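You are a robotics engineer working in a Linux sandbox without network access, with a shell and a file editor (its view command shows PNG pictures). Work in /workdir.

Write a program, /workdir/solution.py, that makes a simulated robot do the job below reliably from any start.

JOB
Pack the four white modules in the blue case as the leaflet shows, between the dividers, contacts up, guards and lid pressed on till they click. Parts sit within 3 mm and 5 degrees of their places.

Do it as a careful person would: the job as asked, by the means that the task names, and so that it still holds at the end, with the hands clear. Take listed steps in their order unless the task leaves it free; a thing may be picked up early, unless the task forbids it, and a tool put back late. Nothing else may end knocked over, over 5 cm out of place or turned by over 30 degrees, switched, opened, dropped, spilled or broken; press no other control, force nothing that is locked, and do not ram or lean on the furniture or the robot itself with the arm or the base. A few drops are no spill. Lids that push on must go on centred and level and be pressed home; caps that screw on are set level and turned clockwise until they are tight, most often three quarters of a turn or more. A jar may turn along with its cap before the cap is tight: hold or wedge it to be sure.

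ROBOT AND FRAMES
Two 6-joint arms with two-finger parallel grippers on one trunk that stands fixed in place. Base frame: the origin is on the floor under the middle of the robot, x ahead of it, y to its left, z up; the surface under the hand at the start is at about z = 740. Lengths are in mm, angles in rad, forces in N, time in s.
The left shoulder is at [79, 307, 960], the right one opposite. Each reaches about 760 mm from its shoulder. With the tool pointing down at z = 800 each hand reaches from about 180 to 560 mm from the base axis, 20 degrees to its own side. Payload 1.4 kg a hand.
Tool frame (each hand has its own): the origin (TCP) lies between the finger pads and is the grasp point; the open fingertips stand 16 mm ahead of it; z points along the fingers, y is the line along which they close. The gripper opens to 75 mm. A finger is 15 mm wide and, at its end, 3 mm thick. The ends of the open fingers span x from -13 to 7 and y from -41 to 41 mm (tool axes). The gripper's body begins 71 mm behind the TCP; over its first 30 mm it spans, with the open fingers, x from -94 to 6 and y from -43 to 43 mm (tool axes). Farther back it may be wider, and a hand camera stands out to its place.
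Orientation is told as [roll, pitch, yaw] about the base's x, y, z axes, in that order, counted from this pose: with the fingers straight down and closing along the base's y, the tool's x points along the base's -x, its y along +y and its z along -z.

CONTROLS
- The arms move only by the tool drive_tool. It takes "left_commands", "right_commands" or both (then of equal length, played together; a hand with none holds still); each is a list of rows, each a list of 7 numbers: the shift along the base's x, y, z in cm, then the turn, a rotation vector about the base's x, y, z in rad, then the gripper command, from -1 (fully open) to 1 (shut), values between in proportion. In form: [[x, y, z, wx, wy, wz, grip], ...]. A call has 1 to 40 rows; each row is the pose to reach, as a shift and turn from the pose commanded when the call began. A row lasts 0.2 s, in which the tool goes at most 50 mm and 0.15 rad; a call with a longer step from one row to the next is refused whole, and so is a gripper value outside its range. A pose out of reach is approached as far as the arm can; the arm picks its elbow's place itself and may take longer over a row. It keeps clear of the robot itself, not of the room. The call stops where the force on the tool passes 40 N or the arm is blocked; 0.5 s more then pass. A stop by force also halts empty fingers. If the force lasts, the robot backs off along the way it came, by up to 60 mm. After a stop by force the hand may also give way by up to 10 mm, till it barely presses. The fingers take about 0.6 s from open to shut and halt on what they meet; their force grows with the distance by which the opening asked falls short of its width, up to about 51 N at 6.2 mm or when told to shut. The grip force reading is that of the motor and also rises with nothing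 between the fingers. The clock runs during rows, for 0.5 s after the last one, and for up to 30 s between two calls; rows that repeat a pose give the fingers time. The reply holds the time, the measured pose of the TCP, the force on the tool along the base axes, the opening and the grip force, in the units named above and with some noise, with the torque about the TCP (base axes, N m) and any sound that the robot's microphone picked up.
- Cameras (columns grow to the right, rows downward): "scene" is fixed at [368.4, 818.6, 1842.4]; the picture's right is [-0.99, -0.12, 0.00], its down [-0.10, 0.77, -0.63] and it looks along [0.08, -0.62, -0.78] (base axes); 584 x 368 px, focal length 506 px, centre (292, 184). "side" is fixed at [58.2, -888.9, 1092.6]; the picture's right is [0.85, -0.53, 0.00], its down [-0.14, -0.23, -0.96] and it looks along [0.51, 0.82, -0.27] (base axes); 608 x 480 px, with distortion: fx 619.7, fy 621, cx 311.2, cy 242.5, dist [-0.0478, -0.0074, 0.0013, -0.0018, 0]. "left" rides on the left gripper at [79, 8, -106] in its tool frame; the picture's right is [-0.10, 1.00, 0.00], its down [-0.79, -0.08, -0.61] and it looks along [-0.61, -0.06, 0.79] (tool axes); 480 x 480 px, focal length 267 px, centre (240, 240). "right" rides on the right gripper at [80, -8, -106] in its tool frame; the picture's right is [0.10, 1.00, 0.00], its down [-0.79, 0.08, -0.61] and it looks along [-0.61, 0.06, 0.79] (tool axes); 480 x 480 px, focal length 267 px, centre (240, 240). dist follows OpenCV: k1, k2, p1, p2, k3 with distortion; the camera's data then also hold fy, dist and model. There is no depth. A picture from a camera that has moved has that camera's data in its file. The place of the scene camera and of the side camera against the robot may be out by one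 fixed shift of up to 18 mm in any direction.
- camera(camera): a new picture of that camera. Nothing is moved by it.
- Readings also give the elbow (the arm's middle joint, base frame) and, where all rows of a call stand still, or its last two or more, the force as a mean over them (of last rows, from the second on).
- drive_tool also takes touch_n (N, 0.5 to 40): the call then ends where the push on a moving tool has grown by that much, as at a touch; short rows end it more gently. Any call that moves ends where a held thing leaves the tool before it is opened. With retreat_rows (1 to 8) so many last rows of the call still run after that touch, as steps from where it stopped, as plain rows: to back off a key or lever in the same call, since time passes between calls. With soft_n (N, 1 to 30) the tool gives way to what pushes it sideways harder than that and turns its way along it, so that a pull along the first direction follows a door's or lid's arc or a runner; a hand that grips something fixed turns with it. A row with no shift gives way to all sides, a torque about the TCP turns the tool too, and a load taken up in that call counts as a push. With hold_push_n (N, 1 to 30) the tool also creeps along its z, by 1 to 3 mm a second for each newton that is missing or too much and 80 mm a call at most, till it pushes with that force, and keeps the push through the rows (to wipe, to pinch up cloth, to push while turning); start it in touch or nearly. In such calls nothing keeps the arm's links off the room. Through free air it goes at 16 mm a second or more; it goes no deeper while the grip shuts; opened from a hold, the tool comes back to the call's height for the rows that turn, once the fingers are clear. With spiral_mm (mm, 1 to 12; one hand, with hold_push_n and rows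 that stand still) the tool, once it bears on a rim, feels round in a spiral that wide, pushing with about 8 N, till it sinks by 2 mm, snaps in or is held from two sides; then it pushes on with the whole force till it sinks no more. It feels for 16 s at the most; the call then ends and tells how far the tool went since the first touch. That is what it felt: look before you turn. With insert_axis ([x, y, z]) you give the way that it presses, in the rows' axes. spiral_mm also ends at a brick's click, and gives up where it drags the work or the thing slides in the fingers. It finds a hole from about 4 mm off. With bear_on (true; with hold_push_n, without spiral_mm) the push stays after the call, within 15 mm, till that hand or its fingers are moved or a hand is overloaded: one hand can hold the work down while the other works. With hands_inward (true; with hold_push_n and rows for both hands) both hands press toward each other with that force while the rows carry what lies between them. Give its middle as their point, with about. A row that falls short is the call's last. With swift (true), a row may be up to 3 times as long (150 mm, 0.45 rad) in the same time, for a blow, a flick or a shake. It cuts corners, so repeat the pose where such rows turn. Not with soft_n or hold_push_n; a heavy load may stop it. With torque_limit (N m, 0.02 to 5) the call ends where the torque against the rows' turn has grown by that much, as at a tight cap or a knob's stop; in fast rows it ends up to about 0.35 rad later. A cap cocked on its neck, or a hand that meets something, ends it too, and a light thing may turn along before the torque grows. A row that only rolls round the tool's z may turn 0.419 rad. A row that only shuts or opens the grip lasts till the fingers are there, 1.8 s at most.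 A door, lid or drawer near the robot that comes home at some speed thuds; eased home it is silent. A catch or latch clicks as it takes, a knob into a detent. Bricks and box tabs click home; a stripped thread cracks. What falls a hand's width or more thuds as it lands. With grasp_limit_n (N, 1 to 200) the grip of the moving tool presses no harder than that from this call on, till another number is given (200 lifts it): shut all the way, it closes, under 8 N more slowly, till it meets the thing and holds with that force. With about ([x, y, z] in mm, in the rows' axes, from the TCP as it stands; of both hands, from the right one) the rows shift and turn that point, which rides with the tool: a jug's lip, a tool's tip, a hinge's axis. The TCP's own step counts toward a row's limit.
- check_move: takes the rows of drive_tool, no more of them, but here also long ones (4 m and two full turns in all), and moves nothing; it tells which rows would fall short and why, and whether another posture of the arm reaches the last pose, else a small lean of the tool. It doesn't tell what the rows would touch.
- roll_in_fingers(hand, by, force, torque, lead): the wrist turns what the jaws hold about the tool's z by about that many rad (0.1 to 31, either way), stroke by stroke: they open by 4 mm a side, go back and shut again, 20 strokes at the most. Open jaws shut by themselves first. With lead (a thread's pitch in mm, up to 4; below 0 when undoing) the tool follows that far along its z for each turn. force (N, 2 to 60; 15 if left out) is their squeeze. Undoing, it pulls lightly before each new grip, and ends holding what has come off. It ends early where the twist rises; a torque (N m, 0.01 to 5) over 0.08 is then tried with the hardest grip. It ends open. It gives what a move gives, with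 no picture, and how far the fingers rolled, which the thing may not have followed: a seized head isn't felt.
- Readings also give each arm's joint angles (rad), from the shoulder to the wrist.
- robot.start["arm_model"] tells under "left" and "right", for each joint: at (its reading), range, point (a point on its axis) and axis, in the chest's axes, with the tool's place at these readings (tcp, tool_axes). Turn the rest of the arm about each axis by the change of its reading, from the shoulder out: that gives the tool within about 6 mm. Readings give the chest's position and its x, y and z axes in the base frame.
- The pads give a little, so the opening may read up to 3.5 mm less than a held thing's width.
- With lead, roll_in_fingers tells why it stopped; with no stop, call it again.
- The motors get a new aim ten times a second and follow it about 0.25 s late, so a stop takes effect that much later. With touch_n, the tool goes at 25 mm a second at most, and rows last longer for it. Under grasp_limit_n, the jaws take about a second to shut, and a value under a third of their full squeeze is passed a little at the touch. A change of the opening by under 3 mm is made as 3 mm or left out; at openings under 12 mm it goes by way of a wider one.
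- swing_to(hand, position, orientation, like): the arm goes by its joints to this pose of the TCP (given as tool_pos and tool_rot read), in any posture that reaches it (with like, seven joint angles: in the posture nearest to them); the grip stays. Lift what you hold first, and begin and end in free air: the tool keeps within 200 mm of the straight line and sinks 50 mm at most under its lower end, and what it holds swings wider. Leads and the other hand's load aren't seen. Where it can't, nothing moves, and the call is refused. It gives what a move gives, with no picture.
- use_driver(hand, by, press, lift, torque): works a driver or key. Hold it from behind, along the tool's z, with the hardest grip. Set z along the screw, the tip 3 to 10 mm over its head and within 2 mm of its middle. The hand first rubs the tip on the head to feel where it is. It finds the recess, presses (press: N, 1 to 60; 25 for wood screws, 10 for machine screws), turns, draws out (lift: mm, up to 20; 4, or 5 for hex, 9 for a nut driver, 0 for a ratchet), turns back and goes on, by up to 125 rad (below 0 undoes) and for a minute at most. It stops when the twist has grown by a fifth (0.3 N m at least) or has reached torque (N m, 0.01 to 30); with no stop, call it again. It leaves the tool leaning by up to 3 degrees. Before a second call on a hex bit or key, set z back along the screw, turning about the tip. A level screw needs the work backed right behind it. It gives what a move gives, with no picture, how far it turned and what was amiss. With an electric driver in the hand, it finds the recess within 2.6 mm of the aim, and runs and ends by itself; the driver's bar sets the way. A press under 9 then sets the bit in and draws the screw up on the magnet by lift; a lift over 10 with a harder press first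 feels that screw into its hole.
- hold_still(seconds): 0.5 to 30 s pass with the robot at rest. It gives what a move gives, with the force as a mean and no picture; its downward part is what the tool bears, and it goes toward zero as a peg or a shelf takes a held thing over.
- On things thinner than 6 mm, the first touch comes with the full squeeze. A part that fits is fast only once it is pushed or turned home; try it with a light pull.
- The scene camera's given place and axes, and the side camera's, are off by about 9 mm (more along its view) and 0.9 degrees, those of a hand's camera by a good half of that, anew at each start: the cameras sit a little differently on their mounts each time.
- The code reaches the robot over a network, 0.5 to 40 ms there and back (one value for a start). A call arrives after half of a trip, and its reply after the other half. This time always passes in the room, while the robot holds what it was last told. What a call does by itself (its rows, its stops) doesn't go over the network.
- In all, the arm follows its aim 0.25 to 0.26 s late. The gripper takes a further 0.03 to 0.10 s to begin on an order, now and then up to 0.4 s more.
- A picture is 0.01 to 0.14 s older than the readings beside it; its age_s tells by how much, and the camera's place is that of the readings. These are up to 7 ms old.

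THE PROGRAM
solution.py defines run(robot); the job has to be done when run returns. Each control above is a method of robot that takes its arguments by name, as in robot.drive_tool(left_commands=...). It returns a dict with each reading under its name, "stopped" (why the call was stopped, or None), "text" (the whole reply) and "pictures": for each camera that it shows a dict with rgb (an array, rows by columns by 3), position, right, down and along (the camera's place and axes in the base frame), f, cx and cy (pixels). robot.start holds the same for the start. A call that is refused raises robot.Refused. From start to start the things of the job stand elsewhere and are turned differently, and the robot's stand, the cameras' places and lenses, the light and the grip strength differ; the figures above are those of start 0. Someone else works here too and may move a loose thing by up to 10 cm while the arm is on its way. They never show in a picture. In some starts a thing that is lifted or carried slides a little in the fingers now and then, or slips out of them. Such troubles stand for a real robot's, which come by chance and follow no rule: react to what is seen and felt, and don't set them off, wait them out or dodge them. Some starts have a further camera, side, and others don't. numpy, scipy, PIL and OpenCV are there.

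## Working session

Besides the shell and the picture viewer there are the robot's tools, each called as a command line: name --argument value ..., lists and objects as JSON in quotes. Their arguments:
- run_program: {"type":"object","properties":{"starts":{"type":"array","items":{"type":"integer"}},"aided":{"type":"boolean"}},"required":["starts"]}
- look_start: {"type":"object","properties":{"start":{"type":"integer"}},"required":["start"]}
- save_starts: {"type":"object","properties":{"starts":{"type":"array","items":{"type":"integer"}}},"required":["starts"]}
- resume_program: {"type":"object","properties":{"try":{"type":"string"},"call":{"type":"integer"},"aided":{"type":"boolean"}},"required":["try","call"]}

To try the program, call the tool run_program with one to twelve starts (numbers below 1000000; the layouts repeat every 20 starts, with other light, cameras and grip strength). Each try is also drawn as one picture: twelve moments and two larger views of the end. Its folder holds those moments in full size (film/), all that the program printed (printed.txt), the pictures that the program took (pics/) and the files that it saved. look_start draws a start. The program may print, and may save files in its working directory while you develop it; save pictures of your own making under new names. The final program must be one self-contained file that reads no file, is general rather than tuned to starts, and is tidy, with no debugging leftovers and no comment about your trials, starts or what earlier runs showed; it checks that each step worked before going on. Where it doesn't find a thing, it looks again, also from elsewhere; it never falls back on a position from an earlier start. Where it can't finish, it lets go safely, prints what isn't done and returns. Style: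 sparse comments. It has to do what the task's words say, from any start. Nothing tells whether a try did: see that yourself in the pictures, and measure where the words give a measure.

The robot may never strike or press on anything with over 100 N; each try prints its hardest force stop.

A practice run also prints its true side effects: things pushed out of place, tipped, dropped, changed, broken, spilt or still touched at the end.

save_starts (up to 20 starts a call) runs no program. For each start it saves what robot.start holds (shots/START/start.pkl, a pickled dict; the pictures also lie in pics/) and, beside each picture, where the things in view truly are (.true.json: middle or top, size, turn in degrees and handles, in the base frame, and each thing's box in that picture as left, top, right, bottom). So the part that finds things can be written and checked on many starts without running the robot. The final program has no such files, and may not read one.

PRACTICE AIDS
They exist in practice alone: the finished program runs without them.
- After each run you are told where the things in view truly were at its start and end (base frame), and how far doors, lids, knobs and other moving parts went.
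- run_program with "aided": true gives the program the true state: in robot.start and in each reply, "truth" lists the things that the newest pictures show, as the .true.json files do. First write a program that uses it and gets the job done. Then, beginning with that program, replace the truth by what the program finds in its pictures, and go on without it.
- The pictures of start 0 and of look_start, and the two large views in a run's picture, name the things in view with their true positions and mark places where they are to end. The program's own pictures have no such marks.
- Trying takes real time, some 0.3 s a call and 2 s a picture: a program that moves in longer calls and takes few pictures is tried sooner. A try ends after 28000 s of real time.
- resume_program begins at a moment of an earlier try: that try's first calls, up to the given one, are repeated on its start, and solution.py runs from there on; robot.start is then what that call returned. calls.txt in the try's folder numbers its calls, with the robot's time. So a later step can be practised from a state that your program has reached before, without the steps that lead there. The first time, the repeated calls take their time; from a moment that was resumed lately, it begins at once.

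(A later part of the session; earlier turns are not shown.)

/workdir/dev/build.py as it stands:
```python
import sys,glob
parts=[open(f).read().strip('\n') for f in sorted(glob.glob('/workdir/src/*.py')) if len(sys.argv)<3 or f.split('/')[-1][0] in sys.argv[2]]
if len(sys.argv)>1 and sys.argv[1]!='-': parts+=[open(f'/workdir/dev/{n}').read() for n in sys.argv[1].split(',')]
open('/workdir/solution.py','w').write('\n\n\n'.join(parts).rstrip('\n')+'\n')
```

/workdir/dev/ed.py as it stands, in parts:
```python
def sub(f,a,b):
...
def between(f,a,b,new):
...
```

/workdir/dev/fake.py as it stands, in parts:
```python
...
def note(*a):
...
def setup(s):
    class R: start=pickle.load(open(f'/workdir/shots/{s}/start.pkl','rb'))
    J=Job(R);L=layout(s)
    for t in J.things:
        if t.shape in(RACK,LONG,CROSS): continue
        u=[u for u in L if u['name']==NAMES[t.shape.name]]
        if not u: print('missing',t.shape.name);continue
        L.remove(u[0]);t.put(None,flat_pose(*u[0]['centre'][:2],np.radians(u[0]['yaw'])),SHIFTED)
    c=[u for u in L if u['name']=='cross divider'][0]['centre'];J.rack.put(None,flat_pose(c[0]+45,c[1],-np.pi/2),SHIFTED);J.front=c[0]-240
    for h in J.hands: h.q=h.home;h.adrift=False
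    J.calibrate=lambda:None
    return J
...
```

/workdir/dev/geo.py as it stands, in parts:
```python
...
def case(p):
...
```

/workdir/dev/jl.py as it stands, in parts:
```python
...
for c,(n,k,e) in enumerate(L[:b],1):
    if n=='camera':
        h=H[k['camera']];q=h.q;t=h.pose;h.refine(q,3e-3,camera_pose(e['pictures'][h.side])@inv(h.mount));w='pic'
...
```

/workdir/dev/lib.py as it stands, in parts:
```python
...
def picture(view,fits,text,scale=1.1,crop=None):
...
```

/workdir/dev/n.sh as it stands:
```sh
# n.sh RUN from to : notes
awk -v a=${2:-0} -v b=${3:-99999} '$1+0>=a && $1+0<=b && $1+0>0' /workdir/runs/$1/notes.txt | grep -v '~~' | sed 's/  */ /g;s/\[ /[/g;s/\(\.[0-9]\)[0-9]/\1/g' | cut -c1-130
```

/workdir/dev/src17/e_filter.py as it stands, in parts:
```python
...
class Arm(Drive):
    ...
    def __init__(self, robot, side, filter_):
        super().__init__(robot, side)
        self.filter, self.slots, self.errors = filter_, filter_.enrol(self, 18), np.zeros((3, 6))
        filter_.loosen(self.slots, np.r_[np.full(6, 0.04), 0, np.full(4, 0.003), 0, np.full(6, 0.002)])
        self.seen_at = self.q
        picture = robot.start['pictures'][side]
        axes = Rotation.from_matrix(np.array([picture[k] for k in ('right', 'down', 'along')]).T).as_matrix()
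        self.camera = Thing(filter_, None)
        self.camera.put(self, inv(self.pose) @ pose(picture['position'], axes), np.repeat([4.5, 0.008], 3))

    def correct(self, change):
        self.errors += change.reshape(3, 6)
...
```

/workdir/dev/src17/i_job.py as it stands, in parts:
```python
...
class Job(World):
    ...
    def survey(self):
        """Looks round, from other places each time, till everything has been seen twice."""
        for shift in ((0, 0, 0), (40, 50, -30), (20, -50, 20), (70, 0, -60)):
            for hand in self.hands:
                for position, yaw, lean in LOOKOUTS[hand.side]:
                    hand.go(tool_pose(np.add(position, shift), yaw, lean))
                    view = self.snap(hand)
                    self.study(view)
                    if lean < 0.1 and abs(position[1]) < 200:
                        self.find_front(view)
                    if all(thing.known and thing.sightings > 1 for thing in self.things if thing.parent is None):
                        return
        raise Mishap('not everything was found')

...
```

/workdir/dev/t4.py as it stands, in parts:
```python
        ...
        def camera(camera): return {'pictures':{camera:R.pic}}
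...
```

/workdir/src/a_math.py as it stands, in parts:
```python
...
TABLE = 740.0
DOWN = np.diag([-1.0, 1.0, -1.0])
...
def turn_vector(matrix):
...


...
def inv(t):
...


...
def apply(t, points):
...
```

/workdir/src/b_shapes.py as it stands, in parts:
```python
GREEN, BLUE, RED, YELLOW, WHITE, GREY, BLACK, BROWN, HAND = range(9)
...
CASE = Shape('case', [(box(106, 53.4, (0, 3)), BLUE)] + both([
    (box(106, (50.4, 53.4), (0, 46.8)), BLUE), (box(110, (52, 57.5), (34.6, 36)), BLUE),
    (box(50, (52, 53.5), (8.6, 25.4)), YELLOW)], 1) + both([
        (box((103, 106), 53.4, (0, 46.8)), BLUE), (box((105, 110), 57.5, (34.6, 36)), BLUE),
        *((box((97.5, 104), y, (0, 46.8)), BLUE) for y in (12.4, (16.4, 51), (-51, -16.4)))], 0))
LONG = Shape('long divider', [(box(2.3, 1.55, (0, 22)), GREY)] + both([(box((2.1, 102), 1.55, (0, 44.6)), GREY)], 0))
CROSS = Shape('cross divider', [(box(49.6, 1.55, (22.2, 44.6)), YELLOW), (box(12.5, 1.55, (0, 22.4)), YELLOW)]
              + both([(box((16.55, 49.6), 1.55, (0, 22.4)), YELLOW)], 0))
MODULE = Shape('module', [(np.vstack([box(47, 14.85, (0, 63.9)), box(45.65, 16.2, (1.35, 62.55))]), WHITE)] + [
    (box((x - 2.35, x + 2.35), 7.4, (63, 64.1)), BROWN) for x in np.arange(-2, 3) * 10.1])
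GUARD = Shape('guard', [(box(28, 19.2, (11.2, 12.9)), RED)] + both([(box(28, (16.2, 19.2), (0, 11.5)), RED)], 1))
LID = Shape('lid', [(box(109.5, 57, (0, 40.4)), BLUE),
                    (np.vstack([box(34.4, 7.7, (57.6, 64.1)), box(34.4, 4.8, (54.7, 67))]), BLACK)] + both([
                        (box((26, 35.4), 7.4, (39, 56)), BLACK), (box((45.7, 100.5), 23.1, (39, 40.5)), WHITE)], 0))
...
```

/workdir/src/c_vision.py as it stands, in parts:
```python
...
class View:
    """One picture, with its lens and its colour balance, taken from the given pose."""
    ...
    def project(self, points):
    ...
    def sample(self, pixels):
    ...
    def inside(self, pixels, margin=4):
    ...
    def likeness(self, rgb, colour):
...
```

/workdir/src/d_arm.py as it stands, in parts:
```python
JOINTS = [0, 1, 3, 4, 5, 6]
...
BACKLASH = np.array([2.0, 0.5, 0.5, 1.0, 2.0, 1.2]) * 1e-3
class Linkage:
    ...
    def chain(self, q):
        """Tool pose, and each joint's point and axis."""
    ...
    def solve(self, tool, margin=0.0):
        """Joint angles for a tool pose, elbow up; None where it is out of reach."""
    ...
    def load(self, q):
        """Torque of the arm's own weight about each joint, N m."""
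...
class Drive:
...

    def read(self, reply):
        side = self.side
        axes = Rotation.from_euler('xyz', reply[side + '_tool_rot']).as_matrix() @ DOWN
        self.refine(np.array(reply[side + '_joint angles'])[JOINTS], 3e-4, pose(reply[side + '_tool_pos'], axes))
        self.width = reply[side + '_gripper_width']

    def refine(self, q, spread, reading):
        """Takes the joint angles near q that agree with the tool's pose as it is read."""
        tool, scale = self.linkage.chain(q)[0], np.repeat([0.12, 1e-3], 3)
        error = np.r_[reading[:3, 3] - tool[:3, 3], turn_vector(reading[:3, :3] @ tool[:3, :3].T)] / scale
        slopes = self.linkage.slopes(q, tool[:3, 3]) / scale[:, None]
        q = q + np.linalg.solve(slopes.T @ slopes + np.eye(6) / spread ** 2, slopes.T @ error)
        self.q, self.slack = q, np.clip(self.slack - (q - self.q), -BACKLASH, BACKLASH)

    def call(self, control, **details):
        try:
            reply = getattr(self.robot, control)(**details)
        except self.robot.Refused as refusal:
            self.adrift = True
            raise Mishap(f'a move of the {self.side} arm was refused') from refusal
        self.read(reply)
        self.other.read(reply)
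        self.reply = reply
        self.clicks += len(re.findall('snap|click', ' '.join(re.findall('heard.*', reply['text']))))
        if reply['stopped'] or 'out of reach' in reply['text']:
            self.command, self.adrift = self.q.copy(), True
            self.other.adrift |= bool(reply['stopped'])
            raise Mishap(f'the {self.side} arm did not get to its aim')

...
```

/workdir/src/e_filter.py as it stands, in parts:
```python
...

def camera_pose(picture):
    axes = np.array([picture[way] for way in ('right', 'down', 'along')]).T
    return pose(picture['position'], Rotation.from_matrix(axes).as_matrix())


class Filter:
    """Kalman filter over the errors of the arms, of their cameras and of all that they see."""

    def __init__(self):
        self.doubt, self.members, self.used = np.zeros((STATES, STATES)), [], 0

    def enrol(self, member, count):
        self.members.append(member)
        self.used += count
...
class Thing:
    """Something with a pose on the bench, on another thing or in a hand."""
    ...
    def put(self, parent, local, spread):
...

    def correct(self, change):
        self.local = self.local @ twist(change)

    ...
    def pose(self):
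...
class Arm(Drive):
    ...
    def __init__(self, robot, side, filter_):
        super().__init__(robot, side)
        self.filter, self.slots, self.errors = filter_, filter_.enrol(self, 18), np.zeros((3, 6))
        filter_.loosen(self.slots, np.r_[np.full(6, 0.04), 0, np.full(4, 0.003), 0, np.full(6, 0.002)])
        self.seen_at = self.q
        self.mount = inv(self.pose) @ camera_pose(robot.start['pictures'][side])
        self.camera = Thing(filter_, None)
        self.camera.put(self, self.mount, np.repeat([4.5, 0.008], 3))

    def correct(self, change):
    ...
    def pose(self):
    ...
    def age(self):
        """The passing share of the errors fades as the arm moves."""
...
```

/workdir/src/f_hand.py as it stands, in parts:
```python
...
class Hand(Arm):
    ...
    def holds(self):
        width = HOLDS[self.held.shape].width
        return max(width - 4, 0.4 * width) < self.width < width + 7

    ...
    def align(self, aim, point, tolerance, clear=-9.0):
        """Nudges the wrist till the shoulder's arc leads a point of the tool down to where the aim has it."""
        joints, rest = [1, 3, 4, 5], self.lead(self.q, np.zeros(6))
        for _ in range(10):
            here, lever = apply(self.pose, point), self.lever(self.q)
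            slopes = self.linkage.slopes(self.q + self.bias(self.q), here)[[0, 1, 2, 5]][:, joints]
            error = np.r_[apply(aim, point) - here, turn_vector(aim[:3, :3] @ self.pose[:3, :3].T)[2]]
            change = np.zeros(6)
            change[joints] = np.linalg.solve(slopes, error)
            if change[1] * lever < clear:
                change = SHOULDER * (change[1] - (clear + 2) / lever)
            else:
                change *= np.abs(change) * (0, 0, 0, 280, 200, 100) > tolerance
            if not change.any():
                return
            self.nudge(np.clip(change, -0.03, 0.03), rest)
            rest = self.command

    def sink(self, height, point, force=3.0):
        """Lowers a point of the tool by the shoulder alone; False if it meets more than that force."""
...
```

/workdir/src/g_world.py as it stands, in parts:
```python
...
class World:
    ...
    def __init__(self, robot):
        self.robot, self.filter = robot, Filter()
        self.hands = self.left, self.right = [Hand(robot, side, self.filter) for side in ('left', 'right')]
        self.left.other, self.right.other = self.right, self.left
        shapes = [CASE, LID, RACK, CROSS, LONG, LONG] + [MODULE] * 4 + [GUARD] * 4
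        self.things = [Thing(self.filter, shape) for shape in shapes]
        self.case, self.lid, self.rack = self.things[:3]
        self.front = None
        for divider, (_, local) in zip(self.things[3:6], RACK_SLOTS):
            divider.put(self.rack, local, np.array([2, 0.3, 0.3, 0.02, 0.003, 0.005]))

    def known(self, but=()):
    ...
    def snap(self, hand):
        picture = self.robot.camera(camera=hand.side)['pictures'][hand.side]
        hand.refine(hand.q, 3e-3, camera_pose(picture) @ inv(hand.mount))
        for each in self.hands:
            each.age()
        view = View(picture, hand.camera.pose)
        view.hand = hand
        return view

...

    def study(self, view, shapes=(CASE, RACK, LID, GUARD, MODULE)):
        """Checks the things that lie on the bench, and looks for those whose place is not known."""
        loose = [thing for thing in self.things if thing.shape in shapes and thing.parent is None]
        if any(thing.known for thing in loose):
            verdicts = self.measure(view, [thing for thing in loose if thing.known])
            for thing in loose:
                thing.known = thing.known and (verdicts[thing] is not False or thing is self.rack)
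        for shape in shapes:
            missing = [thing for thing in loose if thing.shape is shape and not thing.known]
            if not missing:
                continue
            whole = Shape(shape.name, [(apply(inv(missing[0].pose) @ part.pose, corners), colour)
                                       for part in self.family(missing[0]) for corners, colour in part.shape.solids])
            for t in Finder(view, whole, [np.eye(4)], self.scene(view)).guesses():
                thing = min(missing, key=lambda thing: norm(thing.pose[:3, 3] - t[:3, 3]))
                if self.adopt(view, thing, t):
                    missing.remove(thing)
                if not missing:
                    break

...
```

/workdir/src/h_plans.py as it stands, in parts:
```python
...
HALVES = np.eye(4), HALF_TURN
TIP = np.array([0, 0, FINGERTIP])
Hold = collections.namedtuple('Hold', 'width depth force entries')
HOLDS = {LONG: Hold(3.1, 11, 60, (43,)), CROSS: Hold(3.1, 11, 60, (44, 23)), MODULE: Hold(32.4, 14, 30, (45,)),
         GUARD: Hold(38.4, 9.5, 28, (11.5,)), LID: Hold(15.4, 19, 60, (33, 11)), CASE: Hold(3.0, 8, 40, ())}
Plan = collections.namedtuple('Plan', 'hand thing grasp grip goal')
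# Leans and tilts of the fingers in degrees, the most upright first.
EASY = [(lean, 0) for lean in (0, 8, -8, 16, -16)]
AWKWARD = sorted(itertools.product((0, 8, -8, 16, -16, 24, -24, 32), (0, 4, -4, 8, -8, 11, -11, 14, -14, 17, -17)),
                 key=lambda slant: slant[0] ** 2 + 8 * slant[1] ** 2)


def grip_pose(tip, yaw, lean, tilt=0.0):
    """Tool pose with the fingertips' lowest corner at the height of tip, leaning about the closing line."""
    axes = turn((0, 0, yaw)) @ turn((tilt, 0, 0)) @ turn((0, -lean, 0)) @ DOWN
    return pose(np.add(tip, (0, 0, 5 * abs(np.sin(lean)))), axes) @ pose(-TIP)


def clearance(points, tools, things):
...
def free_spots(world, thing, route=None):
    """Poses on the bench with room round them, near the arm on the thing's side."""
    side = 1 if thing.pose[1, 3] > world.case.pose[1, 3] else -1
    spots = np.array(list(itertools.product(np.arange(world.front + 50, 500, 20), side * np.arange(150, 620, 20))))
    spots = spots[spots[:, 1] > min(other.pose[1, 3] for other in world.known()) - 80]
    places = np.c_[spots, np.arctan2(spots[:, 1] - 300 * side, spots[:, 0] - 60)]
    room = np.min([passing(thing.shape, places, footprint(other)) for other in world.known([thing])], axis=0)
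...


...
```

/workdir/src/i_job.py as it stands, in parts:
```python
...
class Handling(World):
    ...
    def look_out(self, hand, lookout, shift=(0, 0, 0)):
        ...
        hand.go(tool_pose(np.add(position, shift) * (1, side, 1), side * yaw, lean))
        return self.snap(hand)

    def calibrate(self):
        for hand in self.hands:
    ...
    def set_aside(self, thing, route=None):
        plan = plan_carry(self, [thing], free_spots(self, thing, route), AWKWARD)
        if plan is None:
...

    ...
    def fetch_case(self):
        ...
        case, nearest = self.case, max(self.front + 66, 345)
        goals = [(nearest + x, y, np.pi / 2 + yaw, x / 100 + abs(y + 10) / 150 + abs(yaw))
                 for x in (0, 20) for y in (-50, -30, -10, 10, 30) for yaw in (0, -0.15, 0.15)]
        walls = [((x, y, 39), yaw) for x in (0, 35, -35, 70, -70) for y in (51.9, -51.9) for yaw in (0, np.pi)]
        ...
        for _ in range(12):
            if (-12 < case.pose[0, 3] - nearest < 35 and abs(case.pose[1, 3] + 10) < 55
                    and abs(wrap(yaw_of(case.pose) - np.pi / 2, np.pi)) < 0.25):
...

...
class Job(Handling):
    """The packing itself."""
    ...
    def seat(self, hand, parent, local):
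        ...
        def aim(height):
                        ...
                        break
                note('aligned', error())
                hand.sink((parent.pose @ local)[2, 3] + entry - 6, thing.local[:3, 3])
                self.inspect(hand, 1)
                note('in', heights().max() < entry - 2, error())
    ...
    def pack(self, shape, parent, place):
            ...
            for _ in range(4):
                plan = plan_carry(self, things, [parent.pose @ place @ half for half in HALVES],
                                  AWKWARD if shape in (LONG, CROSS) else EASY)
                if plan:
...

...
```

```bash
cd /workdir && python3 - <<'E'
exec(open('/workdir/dev/ed.py').read())
between('d_arm.py',"    def read(self","    def call(",'''    def read(self, reply):
        """Takes the joint angles that agree best with their own readings and with that of the tool."""
        side = self.side
        q = np.array(reply[side + '_joint angles'])[JOINTS]
        tool, scale = self.linkage.chain(q)[0], np.repeat([0.12, 1e-3], 3)
        axes = Rotation.from_euler('xyz', reply[side + '_tool_rot']).as_matrix() @ DOWN
        error = np.r_[reply[side + '_tool_pos'] - tool[:3, 3], turn_vector(axes @ tool[:3, :3].T)] / scale
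        slopes = self.linkage.slopes(q, tool[:3, 3]) / scale[:, None]
        q = q + np.linalg.solve(slopes.T @ slopes + np.eye(6) / 3e-4 ** 2, slopes.T @ error)
        self.slack = np.clip(self.slack - (q - self.q), -BACKLASH, BACKLASH)
        self.q, self.width = q, reply[side + '_gripper_width']

''')
between('e_filter.py',"def camera_pose","class Filter:","")
between('e_filter.py',"        self.mount = ","    def correct(self, change):\n        self.errors",'''        picture = robot.start['pictures'][side]
        axes = Rotation.from_matrix(np.array([picture[way] for way in ('right', 'down', 'along')]).T).as_matrix()
        self.camera = Thing(filter_, None)
        self.camera.put(self, inv(self.pose) @ pose(picture['position'], axes), np.repeat([4.5, 0.008], 3))

''')
between('g_world.py',"        picture = self.robot.camera(","        view.hand = hand",'''        for each in self.hands:
            each.age()
        view = View(self.robot.camera(camera=hand.side)['pictures'][hand.side], hand.camera.pose)
''')
sub('g_world.py',"self.front = None","self.front, self.ends = None, [0, 0]")
sub('g_world.py',"    def study(self",'''    def find_ends(self, view):
        """How far the bench's green is seen to reach to either side."""
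        grid = np.stack(np.meshgrid(np.arange(250, 560, 5.0), np.arange(-800, 800, 5.0), TABLE), -1)[:, :, 0]
        pixels = view.project(apply(inv(view.camera), grid))
        green = (view.likeness(view.sample(pixels), GREEN) > 0.4) & view.inside(pixels)
        _, labels, stats, _ = cv2.connectedComponentsWithStats(green.astype(np.uint8))
        if green.sum() > 500:
            rows = grid[(labels == 1 + stats[1:, 4].argmax()).sum(1) > 20, 0, 1]
            self.ends = [rows.min(initial=self.ends[0]), rows.max(initial=self.ends[1])]

    def study(self''')
sub('i_job.py',"""        return self.snap(hand)

    def calibrate""","""        view = self.snap(hand)
        self.find_ends(view)
        return view

    def calibrate""")
sub('h_plans.py',"spots[spots[:, 1] > min(other.pose[1, 3] for other in world.known()) - 80]","spots[(spots[:, 1] > world.ends[0] + 75) & (spots[:, 1] < world.ends[1] - 75)]")
sub('h_plans.py',"np.arange(150, 620, 20)","np.arange(150, 700, 20)")
between('h_plans.py',"EASY = ","AWKWARD =","LEANING = [(lean, 0) for lean in (0, 8, -8, 16, -16, 24, -24, 32)]\n")
between('h_plans.py',"Hold = coll","def grip_pose",'''Plan = collections.namedtuple('Plan', 'hand thing grasp grip goal')
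# Leans and tilts of the fingers in degrees, the most upright first.
LEANING = [(lean, 0) for lean in (0, 8, -8, 16, -16, 24, -24, 32)]
TILTING = sorted(((lean, tilt) for lean, _ in LEANING for tilt in (0, 4, -4, 8, -8, 11, -11, 14, -14, 17, -17)),
                 key=lambda slant: slant[0] ** 2 + 8 * slant[1] ** 2)
# Entries are the heights over its seat at which a part has to find its way in.
Hold = collections.namedtuple('Hold', 'width depth force slants entries')
HOLDS = {LONG: Hold(3.1, 11, 60, TILTING, (43,)), CROSS: Hold(3.1, 11, 60, TILTING, (44, 23)),
         MODULE: Hold(32.4, 14, 30, LEANING, (45,)), GUARD: Hold(38.4, 9.5, 28, LEANING, (11.5,)),
         LID: Hold(15.4, 19, 60, LEANING[:5], (34, 11)), CASE: Hold(3.0, 8, 40, (), ())}


''')
sub('f_hand.py',"< self.width < width + 7","< self.width < width + 11")
sub('i_job.py',"free_spots(self, thing, route), AWKWARD)","free_spots(self, thing, route), TILTING)")
sub('i_job.py',"""for half in HALVES],
                                  AWKWARD if shape in (LONG, CROSS) else EASY)""","for half in HALVES], HOLDS[shape].slants)")
sub('i_job.py',"for y in (-50, -30, -10, 10, 30) for yaw","for y in (-45, -25, -5, 15, 35) for yaw")
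sub('i_job.py',"x / 100 + abs(y + 10) / 150 + abs(yaw))","x / 100 + (y * (nearest + x - 300) / 3500) ** 2 + abs(yaw))")
sub('i_job.py',"abs(case.pose[1, 3] + 10) < 55","abs(case.pose[1, 3] + 5) < 55")
sub('i_job.py',"""                note('aligned', error())
                hand.sink((parent.pose @ local)[2, 3] + entry - 6, thing.local[:3, 3])
""","""                hand.sink((parent.pose @ local)[2, 3] + entry + 2.5, thing.local[:3, 3])
                hand.align(aim(entry), thing.local[:3, 3], 0.5, clear=0)
                note('aligned', error())
                hand.sink((parent.pose @ local)[2, 3] + entry - 6, thing.local[:3, 3])
""")
sub('f_hand.py',"        for _ in range(10):\n            here, lever","        for _ in range(7):\n            here, lever")
sub('/workdir/dev/fake.py',"J.front=c[0]-240","J.front=c[0]-240;J.ends=[c[1]-840,c[1]+330]")
s=open('/workdir/dev/jl.py').read();i=s.index("    if n=='camera':");j=s.index("    else:");open('/workdir/dev/jl.py','w').write(s[:i]+"    if n=='camera': continue\n"+s[j:])
E
python3 - <<'E'
exec(open('/workdir/dev/lib.py').read());exec(open('/workdir/dev/old.py').read())
for r in('018_start34','018_start25','018_start31','018_start20'):
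    st,L=load(r)
    class R: start=st
    J=Job(R);out=[]
    for n,k,e in L[:20]:
        if n=='camera':
            h=J.left if k['camera']=='left' else J.right;p=e['pictures'][h.side];v=View({**p,'rgb':cv2.imdecode(p['rgb'],1)},h.camera.pose);J.find_ends(v);out.append(tuple(map(int,J.ends)))
        else:
            for h in J.hands: h.read(e)
    print(r,out)
E
(python3 dev/fake.py 0 1 2 3 4 5 6 7 8 9 > view/f1.txt 2>&1 & python3 dev/fake.py 10 11 12 13 14 15 16 17 18 19 > view/f2.txt 2>&1; wait); cat view/f1.txt view/f2.txt | cut -c1-150
```

```text
018_start34 [(0, 540), (0, 545), (-765, 545), (-765, 545), (-765, 545), (-765, 545), (-765, 545), (-765, 545), (-765, 545)]
018_start25 [(0, 485), (0, 485), (-135, 485), (-795, 485), (-795, 485), (-795, 485), (-795, 485), (-795, 485), (-795, 485)]
018_start31 [(0, 370), (0, 370), (-800, 370), (-800, 370), (-800, 370), (-800, 370), (-800, 370), (-800, 370), (-800, 370)]
018_start20 [(0, 550), (0, 550), (-785, 550), (-790, 550), (-790, 550), (-790, 550), (-790, 550), (-790, 550), (-790, 550)]
0 ok gap 17 aside 1 drag 2 blind 0 8s lL0/8 lL8/14 mR8/0 gL8/0 gL16/0
1 ok gap 14 aside 2 drag 2 blind 0 8s lL0/8 lL8/14 mR8/0 gL8/0
2 ok gap 14 aside 2 drag 2 blind 0 8s lL0/4 lL0/14 mR8/0 gL8/0
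3 ok gap 14 aside 3 drag 2 blind 0 7s lL8/4 gL8/0
4 ok gap 13 aside 1 drag 2 blind 0 7s lL0/4 lL0/14 mR8/0 mR8/0 gL8/0
5 ok gap 15 aside 2 drag 2 blind 0 7s gL8/0 gL24/4 lL0/8 lL0/17 mR8/0 gL8/0 gL16/0
6 ok gap 16 aside 2 drag 2 blind 0 7s gL8/0 gL8/0
7 ok gap 13 aside 3 drag 2 blind 0 8s lL8/4 gL8/0
8 ok gap 15 aside 2 drag 2 blind 0 8s gL8/0 lL0/8 lL8/14 mR8/0 gL8/0
9 ok gap 15 aside 2 drag 2 blind 0 7s gL0/8 lL24/4 lL32/7 cL8/0 mR8/0 gL8/0
10 ok gap 17 aside 2 drag 1 blind 0 8s lL0/4 gL8/0 gL8/0
11 ok gap 12 aside 5 drag 2 blind 0 9s gL16/4 lR8/4 lR24/4 gL8/0
12 ok gap 14 aside 2 drag 2 blind 0 8s lL0/8 lL8/14 mR8/0 gL8/0
13 ok gap 15 aside 2 drag 2 blind 0 8s lL0/4 gL8/0
14 ok gap 15 aside 2 drag 2 blind 0 8s lL8/4 lL8/14 mR16/0 mR8/0 gL16/0 lR8/0
15 ok gap 15 aside 4 drag 2 blind 0 8s gL8/4 lR8/4 lR24/4 mR8/0
16 ok gap 14 aside 2 drag 2 blind 0 7s lL0/8 lL8/14 mR8/0 gL8/0
17 ok gap 13 aside 2 drag 2 blind 0 8s lL8/4
18 ok gap 14 aside 3 drag 2 blind 0 8s lL0/8 lL8/14 mR8/0 gL8/0
19 ok gap 14 aside 2 drag 2 blind 0 7s lL0/8 lL8/14 mR8/0 mR8/0 gL8/0
```

```bash
cd /workdir && python3 dev/build.py rec.py && python3 -c "import ast;ast.parse(open('solution.py').read())" && cat > dev/s.sh <<'E'
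# s.sh RUNPREFIX : troubles only
for d in /workdir/runs/$1_*; do r=$(basename $d); echo "== $r $(grep -c . $d/calls.txt) calls, $(grep -c 'heard: snap' $d/notes.txt) snaps, in F/T $(grep -c ' in False' $d/notes.txt)/$(grep -c ' in True' $d/notes.txt)"; bash /workdir/dev/n.sh $r | grep -E "MISHAP|STOPPED|TEXT|DROPPED|seated (False|None)|width" | grep -v "heard: snap" | cut -c1-${2:-120} | awk '{k=$0; sub(/^[0-9]+ /,"",k); if(k!=p) print; p=k}' | head -${3:-12}; done
E
```

```text
(no output)
```

run_program --starts '[40,43,45,46,47,49,51,52,53,55,57,58]' --aided true

```text
start 40: the program ran to its end; ended at 1276 s after 824 calls; force stops 1, the hardest at 41 N; side effects: none; picture: runs/019_start40/film.png
truly, at the start (base frame, mm): transit case middle [572.0, -127.0, 764.0], turned -23.0 degrees; long divider middle [595.0, 180.0, 771.0], turned -90.0 degrees; long divider middle [640.0, 180.0, 771.0], turned -90.0 degrees; cross divider middle [550.0, 180.0, 771.0], turned -90.0 degrees; white module middle [418.0, -283.0, 772.0], turned 10.0 degrees; white module middle [461.0, -351.0, 772.0], turned -2.0 degrees; white module middle [453.0, -411.0, 772.0], turned -12.0 degrees; white module middle [453.0, -525.0, 772.0], turned 14.0 degrees; contact guard middle [510.0, 27.0, 746.0], turned 35.0 degrees; contact guard middle [407.0, 44.0, 746.0], turned 127.0 degrees; contact guard middle [370.0, 199.0, 746.0], turned -29.0 degrees; contact guard middle [401.0, 320.0, 746.0], turned 12.0 degrees; case lid middle [612.0, -422.0, 773.0], turned -97.0 degrees
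truly, at the end (base frame, mm): transit case middle [396.0, 3.0, 764.0], turned -89.0 degrees; long divider middle [410.0, 2.0, 767.0], turned 91.0 degrees; long divider middle [381.0, 2.0, 767.0], turned 91.0 degrees; cross divider middle [396.0, 2.0, 767.0], turned 1.0 degrees; white module middle [363.0, -48.0, 776.0], turned 91.0 degrees; white module middle [362.0, 52.0, 776.0], turned 90.0 degrees; white module middle [426.0, 53.0, 776.0], turned 91.0 degrees; white module middle [428.0, -46.0, 776.0], turned 91.0 degrees; contact guard middle [362.0, 52.0, 805.0], turned 91.0 degrees; contact guard middle [426.0, 53.0, 805.0], turned 91.0 degrees; contact guard middle [428.0, -46.0, 805.0], turned -89.0 degrees; contact guard middle [363.0, -45.0, 804.0], turned -89.0 degrees; case lid middle [396.0, 3.0, 812.0], turned -89.0 degrees

start 43: the program ran to its end; ended at 234 s after 123 calls; force stops 0; side effects: none; picture: runs/019_start43/film.png
truly, at the start (base frame, mm): transit case middle [505.0, -176.0, 764.0], turned 91.0 degrees; long divider middle [545.0, 130.0, 771.0], turned -90.0 degrees; long divider middle [590.0, 130.0, 771.0], turned -90.0 degrees; cross divider middle [500.0, 130.0, 771.0], turned -90.0 degrees; white module middle [368.0, -222.0, 772.0], turned 9.0 degrees; white module middle [336.0, -285.0, 772.0], turned -2.0 degrees; white module middle [368.0, -369.0, 772.0], turned 14.0 degrees; white module middle [352.0, -542.0, 772.0], turned 8.0 degrees; contact guard middle [380.0, 12.0, 746.0], turned 135.0 degrees; contact guard middle [351.0, 114.0, 746.0], turned 8.0 degrees; contact guard middle [435.0, 167.0, 746.0], turned 160.0 degrees; contact guard middle [508.0, 287.0, 746.0], turned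 35.0 degrees; case lid middle [573.0, -468.0, 773.0], turned -106.0 degrees
truly, at the end (base frame, mm): transit case middle [351.0, -17.0, 764.0], turned 89.0 degrees; long divider middle [545.0, 130.0, 771.0], turned -90.0 degrees; long divider middle [590.0, 130.0, 771.0], turned -90.0 degrees; cross divider middle [500.0, 130.0, 771.0], turned -90.0 degrees; white module middle [283.0, -693.0, 772.0], turned -60.0 degrees; white module middle [336.0, -285.0, 772.0], turned -2.0 degrees; white module middle [368.0, -369.0, 772.0], turned 14.0 degrees; white module middle [352.0, -542.0, 772.0], turned 8.0 degrees; contact guard middle [308.0, 204.0, 746.0], turned 158.0 degrees; contact guard middle [368.0, 300.0, 746.0], turned 0.0 degrees; contact guard middle [435.0, 167.0, 746.0], turned 160.0 degrees; contact guard middle [508.0, 287.0, 746.0], turned 35.0 degrees; case lid middle [573.0, -468.0, 773.0], turned -106.0 degrees
^^^^^^^^^^^^^^^^^^^^^^^^^^^^^^^^^^^^^^^^
  File "solution.py", line 541, in call
    raise Mishap(f'the {self.side} arm did not get to its aim')
<run_path>.Mishap: the left arm did not get to its aim

start 45: the program ran to its end; ended at 1069 s after 696 calls; force stops 0; side effects: none; picture: runs/019_start45/film.png
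truly, at the start (base frame, mm): transit case middle [573.0, -143.0, 764.0], turned 50.0 degrees; long divider middle [595.0, 130.0, 771.0], turned -90.0 degrees; long divider middle [640.0, 130.0, 771.0], turned -90.0 degrees; cross divider middle [550.0, 130.0, 771.0], turned -90.0 degrees; white module middle [392.0, -251.0, 772.0], turned 9.0 degrees; white module middle [441.0, -363.0, 772.0], turned -22.0 degrees; white module middle [465.0, -458.0, 772.0], turned 17.0 degrees; white module middle [494.0, -569.0, 772.0], turned 11.0 degrees; contact guard middle [361.0, -108.0, 746.0], turned -1.0 degrees; contact guard middle [536.0, 31.0, 746.0], turned -8.0 degrees; contact guard middle [363.0, 141.0, 746.0], turned 21.0 degrees; contact guard middle [445.0, 167.0, 746.0], turned -46.0 degrees; case lid middle [604.0, -395.0, 773.0], turned -91.0 degrees
truly, at the end (base frame, mm): transit case middle [377.0, -52.0, 764.0], turned 89.0 degrees; long divider middle [363.0, -51.0, 767.0], turned 89.0 degrees; long divider middle [391.0, -51.0, 767.0], turned -91.0 degrees; cross divider middle [377.0, -51.0, 767.0], turned -179.0 degrees; white module middle [342.0, -101.0, 776.0], turned 89.0 degrees; white module middle [411.0, -1.0, 776.0], turned 89.0 degrees; white module middle [344.0, -1.0, 776.0], turned 89.0 degrees; white module middle [408.0, -101.0, 776.0], turned 89.0 degrees; contact guard middle [344.0, -1.0, 805.0], turned -91.0 degrees; contact guard middle [408.0, -101.0, 805.0], turned -91.0 degrees; contact guard middle [411.0, -1.0, 805.0], turned -91.0 degrees; contact guard middle [342.0, -101.0, 805.0], turned -91.0 degrees; case lid middle [377.0, -52.0, 812.0], turned -91.0 degrees

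start 46: the program ran to its end; ended at 194 s after 105 calls; force stops 0; side effects: wp long0 is still touched; picture: runs/019_start46/film.png
truly, at the start (base frame, mm): transit case middle [385.0, -256.0, 764.0], turned 179.0 degrees; long divider middle [495.0, 80.0, 771.0], turned -90.0 degrees; long divider middle [540.0, 80.0, 771.0], turned -90.0 degrees; cross divider middle [450.0, 80.0, 771.0], turned -90.0 degrees; white module middle [289.0, -358.0, 772.0], turned -16.0 degrees; white module middle [289.0, -445.0, 772.0], turned 5.0 degrees; white module middle [401.0, -502.0, 772.0], turned -37.0 degrees; white module middle [329.0, -600.0, 772.0], turned -18.0 degrees; contact guard middle [504.0, -96.0, 746.0], turned -7.0 degrees; contact guard middle [405.0, -61.0, 746.0], turned 156.0 degrees; contact guard middle [307.0, 88.0, 746.0], turned 0.0 degrees; contact guard middle [289.0, 177.0, 746.0], turned 91.0 degrees; case lid middle [608.0, -472.0, 773.0], turned -118.0 degrees
truly, at the end (base frame, mm): transit case middle [337.0, -21.0, 764.0], turned 98.0 degrees; long divider middle [495.0, 80.0, 783.0], turned -90.0 degrees; long divider middle [540.0, 80.0, 771.0], turned -90.0 degrees; cross divider middle [450.0, 80.0, 771.0], turned -90.0 degrees; white module middle [289.0, -358.0, 772.0], turned -16.0 degrees; white module middle [289.0, -445.0, 772.0], turned 5.0 degrees; white module middle [401.0, -502.0, 772.0], turned -37.0 degrees; white module middle [329.0, -600.0, 772.0], turned -18.0 degrees; contact guard middle [504.0, -96.0, 746.0], turned -7.0 degrees; contact guard middle [481.0, 320.0, 746.0], turned -177.0 degrees; contact guard middle [361.0, 304.0, 746.0], turned 2.0 degrees; contact guard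 middle [289.0, 177.0, 746.0], turned 91.0 degrees; case lid middle [608.0, -472.0, 773.0], turned -118.0 degrees; leaflet middle [731.0, -91.0, 873.0], turned -86.0 degrees
464, in chain
    t = t @ pose(point - r @ point, r)
            ~~~~^^^^^^^^^^^^^^^^^^^^^^
  File "solution.py", line 31, in pose
    out = np.eye(4)
RecursionError: maximum recursion depth exceeded

start 47: the program ran to its end; ended at 1176 s after 758 calls; force stops 0; side effects: none; picture: runs/019_start47/film.png
truly, at the start (base frame, mm): transit case middle [507.0, -145.0, 764.0], turned -105.0 degrees; long divider middle [545.0, 130.0, 771.0], turned -90.0 degrees; long divider middle [590.0, 130.0, 771.0], turned -90.0 degrees; cross divider middle [500.0, 130.0, 771.0], turned -90.0 degrees; white module middle [328.0, -226.0, 772.0], turned 23.0 degrees; white module middle [352.0, -351.0, 772.0], turned -10.0 degrees; white module middle [356.0, -440.0, 772.0], turned 10.0 degrees; white module middle [453.0, -555.0, 772.0], turned 39.0 degrees; contact guard middle [359.0, -70.0, 746.0], turned -9.0 degrees; contact guard middle [379.0, 36.0, 746.0], turned 25.0 degrees; contact guard middle [427.0, 128.0, 746.0], turned 1.0 degrees; contact guard middle [432.0, 240.0, 746.0], turned 6.0 degrees; case lid middle [576.0, -452.0, 773.0], turned -91.0 degrees
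truly, at the end (base frame, mm): transit case middle [358.0, -42.0, 764.0], turned -98.0 degrees; long divider middle [344.0, -40.0, 767.0], turned 82.0 degrees; long divider middle [372.0, -43.0, 767.0], turned 82.0 degrees; cross divider middle [358.0, -42.0, 767.0], turned -8.0 degrees; white module middle [318.0, -86.0, 776.0], turned 82.0 degrees; white module middle [396.0, 5.0, 776.0], turned 82.0 degrees; white module middle [332.0, 13.0, 776.0], turned 82.0 degrees; white module middle [382.0, -96.0, 776.0], turned 82.0 degrees; contact guard middle [332.0, 13.0, 805.0], turned -98.0 degrees; contact guard middle [396.0, 5.0, 805.0], turned -98.0 degrees; contact guard middle [318.0, -86.0, 805.0], turned -98.0 degrees; contact guard middle [382.0, -96.0, 805.0], turned -98.0 degrees; case lid middle [358.0, -42.0, 812.0], turned -98.0 degrees

start 49: the program ran to its end; ended at 1119 s after 711 calls; force stops 0; side effects: none; picture: runs/019_start49/film.png
truly, at the start (base frame, mm): transit case middle [439.0, -265.0, 764.0], turned 165.0 degrees; long divider middle [545.0, 30.0, 771.0], turned -90.0 degrees; long divider middle [590.0, 30.0, 771.0], turned -90.0 degrees; cross divider middle [500.0, 30.0, 771.0], turned -90.0 degrees; white module middle [403.0, -404.0, 772.0], turned 14.0 degrees; white module middle [349.0, -491.0, 772.0], turned 7.0 degrees; white module middle [475.0, -476.0, 772.0], turned -19.0 degrees; white module middle [478.0, -586.0, 772.0], turned -75.0 degrees; contact guard middle [484.0, -85.0, 746.0], turned -15.0 degrees; contact guard middle [399.0, -133.0, 746.0], turned 37.0 degrees; contact guard middle [379.0, 29.0, 746.0], turned 21.0 degrees; contact guard middle [456.0, 142.0, 746.0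], turned -10.0 degrees; case lid middle [657.0, -514.0, 773.0], turned -111.0 degrees
truly, at the end (base frame, mm): transit case middle [355.0, -39.0, 764.0], turned 85.0 degrees; long divider middle [369.0, -40.0, 767.0], turned -95.0 degrees; long divider middle [341.0, -38.0, 767.0], turned -95.0 degrees; cross divider middle [355.0, -39.0, 767.0], turned -5.0 degrees; white module middle [382.0, -93.0, 776.0], turned 85.0 degrees; white module middle [391.0, 8.0, 776.0], turned 85.0 degrees; white module middle [316.0, -85.0, 776.0], turned 85.0 degrees; white module middle [325.0, 13.0, 776.0], turned 85.0 degrees; contact guard middle [382.0, -93.0, 805.0], turned 85.0 degrees; contact guard middle [391.0, 8.0, 805.0], turned -95.0 degrees; contact guard middle [316.0, -85.0, 805.0], turned -95.0 degrees; contact guard middle [325.0, 13.0, 805.0], turned -95.0 degrees; case lid middle [355.0, -39.0, 812.0], turned -95.0 degrees

start 51: the program ran to its end; ended at 1332 s after 862 calls; force stops 0; side effects: none; picture: runs/019_start51/film.png
truly, at the start (base frame, mm): transit case middle [465.0, -310.0, 764.0], turned -88.0 degrees; long divider middle [495.0, -20.0, 771.0], turned -90.0 degrees; long divider middle [540.0, -20.0, 771.0], turned -90.0 degrees; cross divider middle [450.0, -20.0, 771.0], turned -90.0 degrees; white module middle [271.0, -339.0, 772.0], turned 32.0 degrees; white module middle [435.0, -534.0, 772.0], turned 10.0 degrees; white module middle [294.0, -576.0, 772.0], turned 7.0 degrees; white module middle [328.0, -657.0, 772.0], turned -13.0 degrees; contact guard middle [341.0, -176.0, 746.0], turned -3.0 degrees; contact guard middle [318.0, -105.0, 746.0], turned 19.0 degrees; contact guard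 middle [303.0, 21.0, 746.0], turned -8.0 degrees; contact guard middle [304.0, 98.0, 746.0], turned -20.0 degrees; case lid middle [615.0, -581.0, 773.0], turned -111.0 degrees
truly, at the end (base frame, mm): transit case middle [340.0, -49.0, 764.0], turned -91.0 degrees; long divider middle [354.0, -50.0, 767.0], turned -91.0 degrees; long divider middle [326.0, -48.0, 767.0], turned 89.0 degrees; cross divider middle [340.0, -49.0, 767.0], turned 177.0 degrees; white module middle [370.0, -101.0, 776.0], turned 89.0 degrees; white module middle [307.0, 2.0, 776.0], turned 89.0 degrees; white module middle [305.0, -96.0, 776.0], turned 88.0 degrees; white module middle [373.0, -1.0, 776.0], turned 89.0 degrees; contact guard middle [307.0, 2.0, 805.0], turned -92.0 degrees; contact guard middle [370.0, -101.0, 805.0], turned 89.0 degrees; contact guard middle [305.0, -96.0, 805.0], turned -91.0 degrees; contact guard middle [373.0, -1.0, 805.0], turned -92.0 degrees; case lid middle [340.0, -49.0, 812.0], turned -91.0 degrees

start 52: the program ran to its end; ended at 207 s after 113 calls; force stops 0; side effects: none; picture: runs/019_start52/film.png
truly, at the start (base frame, mm): transit case middle [572.0, -113.0, 764.0], turned -42.0 degrees; long divider middle [595.0, 180.0, 771.0], turned -90.0 degrees; long divider middle [640.0, 180.0, 771.0], turned -90.0 degrees; cross divider middle [550.0, 180.0, 771.0], turned -90.0 degrees; white module middle [368.0, -207.0, 772.0], turned -10.0 degrees; white module middle [415.0, -344.0, 772.0], turned 11.0 degrees; white module middle [419.0, -414.0, 772.0], turned -8.0 degrees; white module middle [462.0, -504.0, 772.0], turned 78.0 degrees; contact guard middle [406.0, 50.0, 746.0], turned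 -16.0 degrees; contact guard middle [359.0, 117.0, 746.0], turned -5.0 degrees; contact guard middle [404.0, 188.0, 746.0], turned 0.0 degrees; contact guard middle [529.0, 293.0, 746.0], turned 6.0 degrees; case lid middle [603.0, -395.0, 773.0], turned -92.0 degrees
truly, at the end (base frame, mm): transit case middle [387.0, -10.0, 764.0], turned -89.0 degrees; long divider middle [595.0, 180.0, 771.0], turned -90.0 degrees; long divider middle [640.0, 180.0, 771.0], turned -90.0 degrees; cross divider middle [550.0, 180.0, 771.0], turned -90.0 degrees; white module middle [368.0, -207.0, 772.0], turned -10.0 degrees; white module middle [415.0, -344.0, 772.0], turned 11.0 degrees; white module middle [419.0, -414.0, 772.0], turned -8.0 degrees; white module middle [462.0, -504.0, 772.0], turned 78.0 degrees; contact guard middle [368.0, 446.0, 746.0], turned 25.0 degrees; contact guard middle [370.0, 307.0, 746.0], turned 3.0 degrees; contact guard middle [404.0, 188.0, 746.0], turned 0.0 degrees; contact guard middle [529.0, 293.0, 746.0], turned 6.0 degrees; case lid middle [603.0, -395.0, 773.0], turned -92.0 degrees; leaflet middle [816.0, -194.0, 873.0], turned -93.0 degrees
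^^^^^^^^^^^^^^^^^^^^^^^^^^^^^^^^^^^^^^^^
  File "solution.py", line 541, in call
    raise Mishap(f'the {self.side} arm did not get to its aim')
<run_path>.Mishap: the left arm did not get to its aim

start 53: the program ran to its end; ended at 1023 s after 669 calls; force stops 0; side effects: none; picture: runs/019_start53/film.png
truly, at the start (base frame, mm): transit case middle [545.0, -39.0, 764.0], turned -107.0 degrees; long divider middle [545.0, 230.0, 771.0], turned -90.0 degrees; long divider middle [590.0, 230.0, 771.0], turned -90.0 degrees; cross divider middle [500.0, 230.0, 771.0], turned -90.0 degrees; white module middle [406.0, -229.0, 772.0], turned -5.0 degrees; white module middle [401.0, -294.0, 772.0], turned -12.0 degrees; white module middle [393.0, -376.0, 772.0], turned 0.0 degrees; white module middle [393.0, -459.0, 772.0], turned 23.0 degrees; contact guard middle [403.0, 29.0, 746.0], turned 17.0 degrees; contact guard middle [313.0, 92.0, 746.0], turned 12.0 degrees; contact guard middle [416.0, 144.0, 746.0], turned 0.0 degrees; contact guard middle [501.0, 343.0, 746.0], turned -105.0 degrees; case lid middle [587.0, -329.0, 773.0], turned -92.0 degrees
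truly, at the end (base frame, mm): transit case middle [354.0, -26.0, 764.0], turned -99.0 degrees; long divider middle [340.0, -24.0, 767.0], turned -99.0 degrees; long divider middle [367.0, -29.0, 767.0], turned 81.0 degrees; cross divider middle [354.0, -26.0, 767.0], turned -9.0 degrees; white module middle [393.0, 17.0, 776.0], turned 81.0 degrees; white module middle [329.0, 29.0, 776.0], turned 80.0 degrees; white module middle [312.0, -71.0, 776.0], turned 81.0 degrees; white module middle [378.0, -80.0, 776.0], turned 81.0 degrees; contact guard middle [312.0, -71.0, 805.0], turned -99.0 degrees; contact guard middle [329.0, 29.0, 805.0], turned -100.0 degrees; contact guard middle [393.0, 17.0, 805.0], turned -99.0 degrees; contact guard middle [378.0, -80.0, 805.0], turned 81.0 degrees; case lid middle [354.0, -26.0, 812.0], turned -99.0 degrees

start 55: the program ran to its end; ended at 199 s after 110 calls; force stops 0; side effects: none; picture: runs/019_start55/film.png
truly, at the start (base frame, mm): transit case middle [462.0, -311.0, 764.0], turned -75.0 degrees; long divider middle [495.0, -20.0, 771.0], turned -90.0 degrees; long divider middle [540.0, -20.0, 771.0], turned -90.0 degrees; cross divider middle [450.0, -20.0, 771.0], turned -90.0 degrees; white module middle [284.0, -401.0, 772.0], turned 31.0 degrees; white module middle [268.0, -521.0, 772.0], turned -7.0 degrees; white module middle [388.0, -617.0, 772.0], turned 7.0 degrees; white module middle [363.0, -688.0, 772.0], turned 172.0 degrees; contact guard middle [307.0, -201.0, 746.0], turned 8.0 degrees; contact guard middle [334.0, -81.0, 746.0], turned -30.0 degrees; contact guard middle [342.0, 3.0, 746.0], turned -22.0 degrees; contact guard middle [440.0, 122.0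, 746.0], turned -141.0 degrees; case lid middle [559.0, -594.0, 773.0], turned -89.0 degrees
truly, at the end (base frame, mm): transit case middle [462.0, -311.0, 764.0], turned -75.0 degrees; long divider middle [495.0, -20.0, 771.0], turned -90.0 degrees; long divider middle [540.0, -20.0, 771.0], turned -90.0 degrees; cross divider middle [450.0, -20.0, 771.0], turned -90.0 degrees; white module middle [284.0, -401.0, 772.0], turned 31.0 degrees; white module middle [268.0, -521.0, 772.0], turned -7.0 degrees; white module middle [388.0, -617.0, 772.0], turned 7.0 degrees; white module middle [363.0, -688.0, 772.0], turned 172.0 degrees; contact guard middle [307.0, -201.0, 746.0], turned 8.0 degrees; contact guard middle [370.0, 264.0, 746.0], turned -7.0 degrees; contact guard middle [489.0, 238.0, 746.0], turned -9.0 degrees; contact guard middle [293.0, 185.0, 746.0], turned 152.0 degrees; case lid middle [559.0, -594.0, 773.0], turned -89.0 degrees
^^^^^^^^^^
  File "solution.py", line 1154, in plan_slide
    raise Mishap(f'there is no way to bring the {shape.name} within reach')
<run_path>.Mishap: there is no way to bring the case within reach

start 57: the program ran to its end; ended at 2040 s after 1471 calls; force stops 0; side effects: wp lid is still touched; picture: runs/019_start57/film.png
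truly, at the start (base frame, mm): transit case middle [505.0, -141.0, 764.0], turned -100.0 degrees; long divider middle [545.0, 130.0, 771.0], turned -90.0 degrees; long divider middle [590.0, 130.0, 771.0], turned -90.0 degrees; cross divider middle [500.0, 130.0, 771.0], turned -90.0 degrees; white module middle [321.0, -250.0, 772.0], turned 15.0 degrees; white module middle [382.0, -363.0, 772.0], turned -33.0 degrees; white module middle [386.0, -469.0, 772.0], turned -1.0 degrees; white module middle [442.0, -578.0, 772.0], turned 6.0 degrees; contact guard middle [327.0, -89.0, 746.0], turned 33.0 degrees; contact guard middle [351.0, 22.0, 746.0], turned 0.0 degrees; contact guard middle [338.0, 174.0, 746.0], turned 2.0 degrees; contact guard middle [371.0, 256.0, 746.0], turned -173.0 degrees; case lid middle [616.0, -412.0, 773.0], turned -99.0 degrees
truly, at the end (base frame, mm): transit case middle [353.0, -17.0, 764.0], turned -89.0 degrees; long divider middle [339.0, -18.0, 767.0], turned 91.0 degrees; long divider middle [367.0, -16.0, 767.0], turned 91.0 degrees; cross divider middle [353.0, -18.0, 767.0], turned 2.0 degrees; white module middle [321.0, 33.0, 776.0], turned 91.0 degrees; white module middle [319.0, -68.0, 776.0], turned 91.0 degrees; white module middle [383.0, 34.0, 776.0], turned 91.0 degrees; white module middle [385.0, -66.0, 776.0], turned 91.0 degrees; contact guard middle [303.0, 40.0, 798.0], turned -89.0 degrees; contact guard middle [319.0, -68.0, 805.0], turned -89.0 degrees; contact guard middle [383.0, 34.0, 805.0], turned -89.0 degrees; contact guard middle [385.0, -66.0, 805.0], turned 91.0 degrees; case lid middle [349.0, -18.0, 828.0], turned -89.0 degrees; leaflet middle [727.0, -21.0, 873.0], turned -91.0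 degrees
~~~~~^^^^^^^^^^^^^^^^^^^^^^^^^^^^^^^^^^^^^^^^^^^^^^^^^^^^
  File "solution.py", line 1440, in seat
    raise Mishap(f'the {thing.shape.name} does not go in')
<run_path>.Mishap: the lid does not go in

start 58: the program ran to its end; ended at 385 s after 216 calls; force stops 0; side effects: none; picture: runs/019_start58/film.png
truly, at the start (base frame, mm): transit case middle [581.0, -82.0, 764.0], turned -161.0 degrees; long divider middle [595.0, 180.0, 771.0], turned -90.0 degrees; long divider middle [640.0, 180.0, 771.0], turned -90.0 degrees; cross divider middle [550.0, 180.0, 771.0], turned -90.0 degrees; white module middle [387.0, -217.0, 772.0], turned -2.0 degrees; white module middle [385.0, -335.0, 772.0], turned -35.0 degrees; white module middle [433.0, -415.0, 772.0], turned -7.0 degrees; white module middle [393.0, -494.0, 772.0], turned -24.0 degrees; contact guard middle [399.0, -44.0, 746.0], turned -34.0 degrees; contact guard middle [381.0, 33.0, 746.0], turned 26.0 degrees; contact guard middle [387.0, 149.0, 746.0], turned -4.0 degrees; contact guard middle [462.0, 285.0, 746.0], turned 168.0 degrees; case lid middle [624.0, -341.0, 773.0], turned -97.0 degrees
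truly, at the end (base frame, mm): transit case middle [374.0, -36.0, 764.0], turned -90.0 degrees; long divider middle [360.0, -36.0, 767.0], turned 90.0 degrees; long divider middle [719.0, 167.0, 741.0], turned -103.0 degrees; cross divider middle [550.0, 180.0, 771.0], turned -90.0 degrees; white module middle [387.0, -217.0, 772.0], turned -2.0 degrees; white module middle [385.0, -335.0, 772.0], turned -35.0 degrees; white module middle [433.0, -415.0, 772.0], turned -7.0 degrees; white module middle [393.0, -494.0, 772.0], turned -24.0 degrees; contact guard middle [488.0, 419.0, 746.0], turned 15.0 degrees; contact guard middle [350.0, 396.0, 746.0], turned 18.0 degrees; contact guard middle [387.0, 149.0, 746.0], turned -4.0 degrees; contact guard middle [462.0, 285.0, 746.0], turned 168.0 degrees; case lid middle [624.0, -341.0, 773.0], turned -97.0 degrees

    self.survey()
    ~~~~~~~~~~~^^
  File "solution.py", line 1246, in survey
    raise Mishap(f'a {self.missing()[0].shape.name} cannot be found')
<run_path>.Mishap: a long divider cannot be found
```

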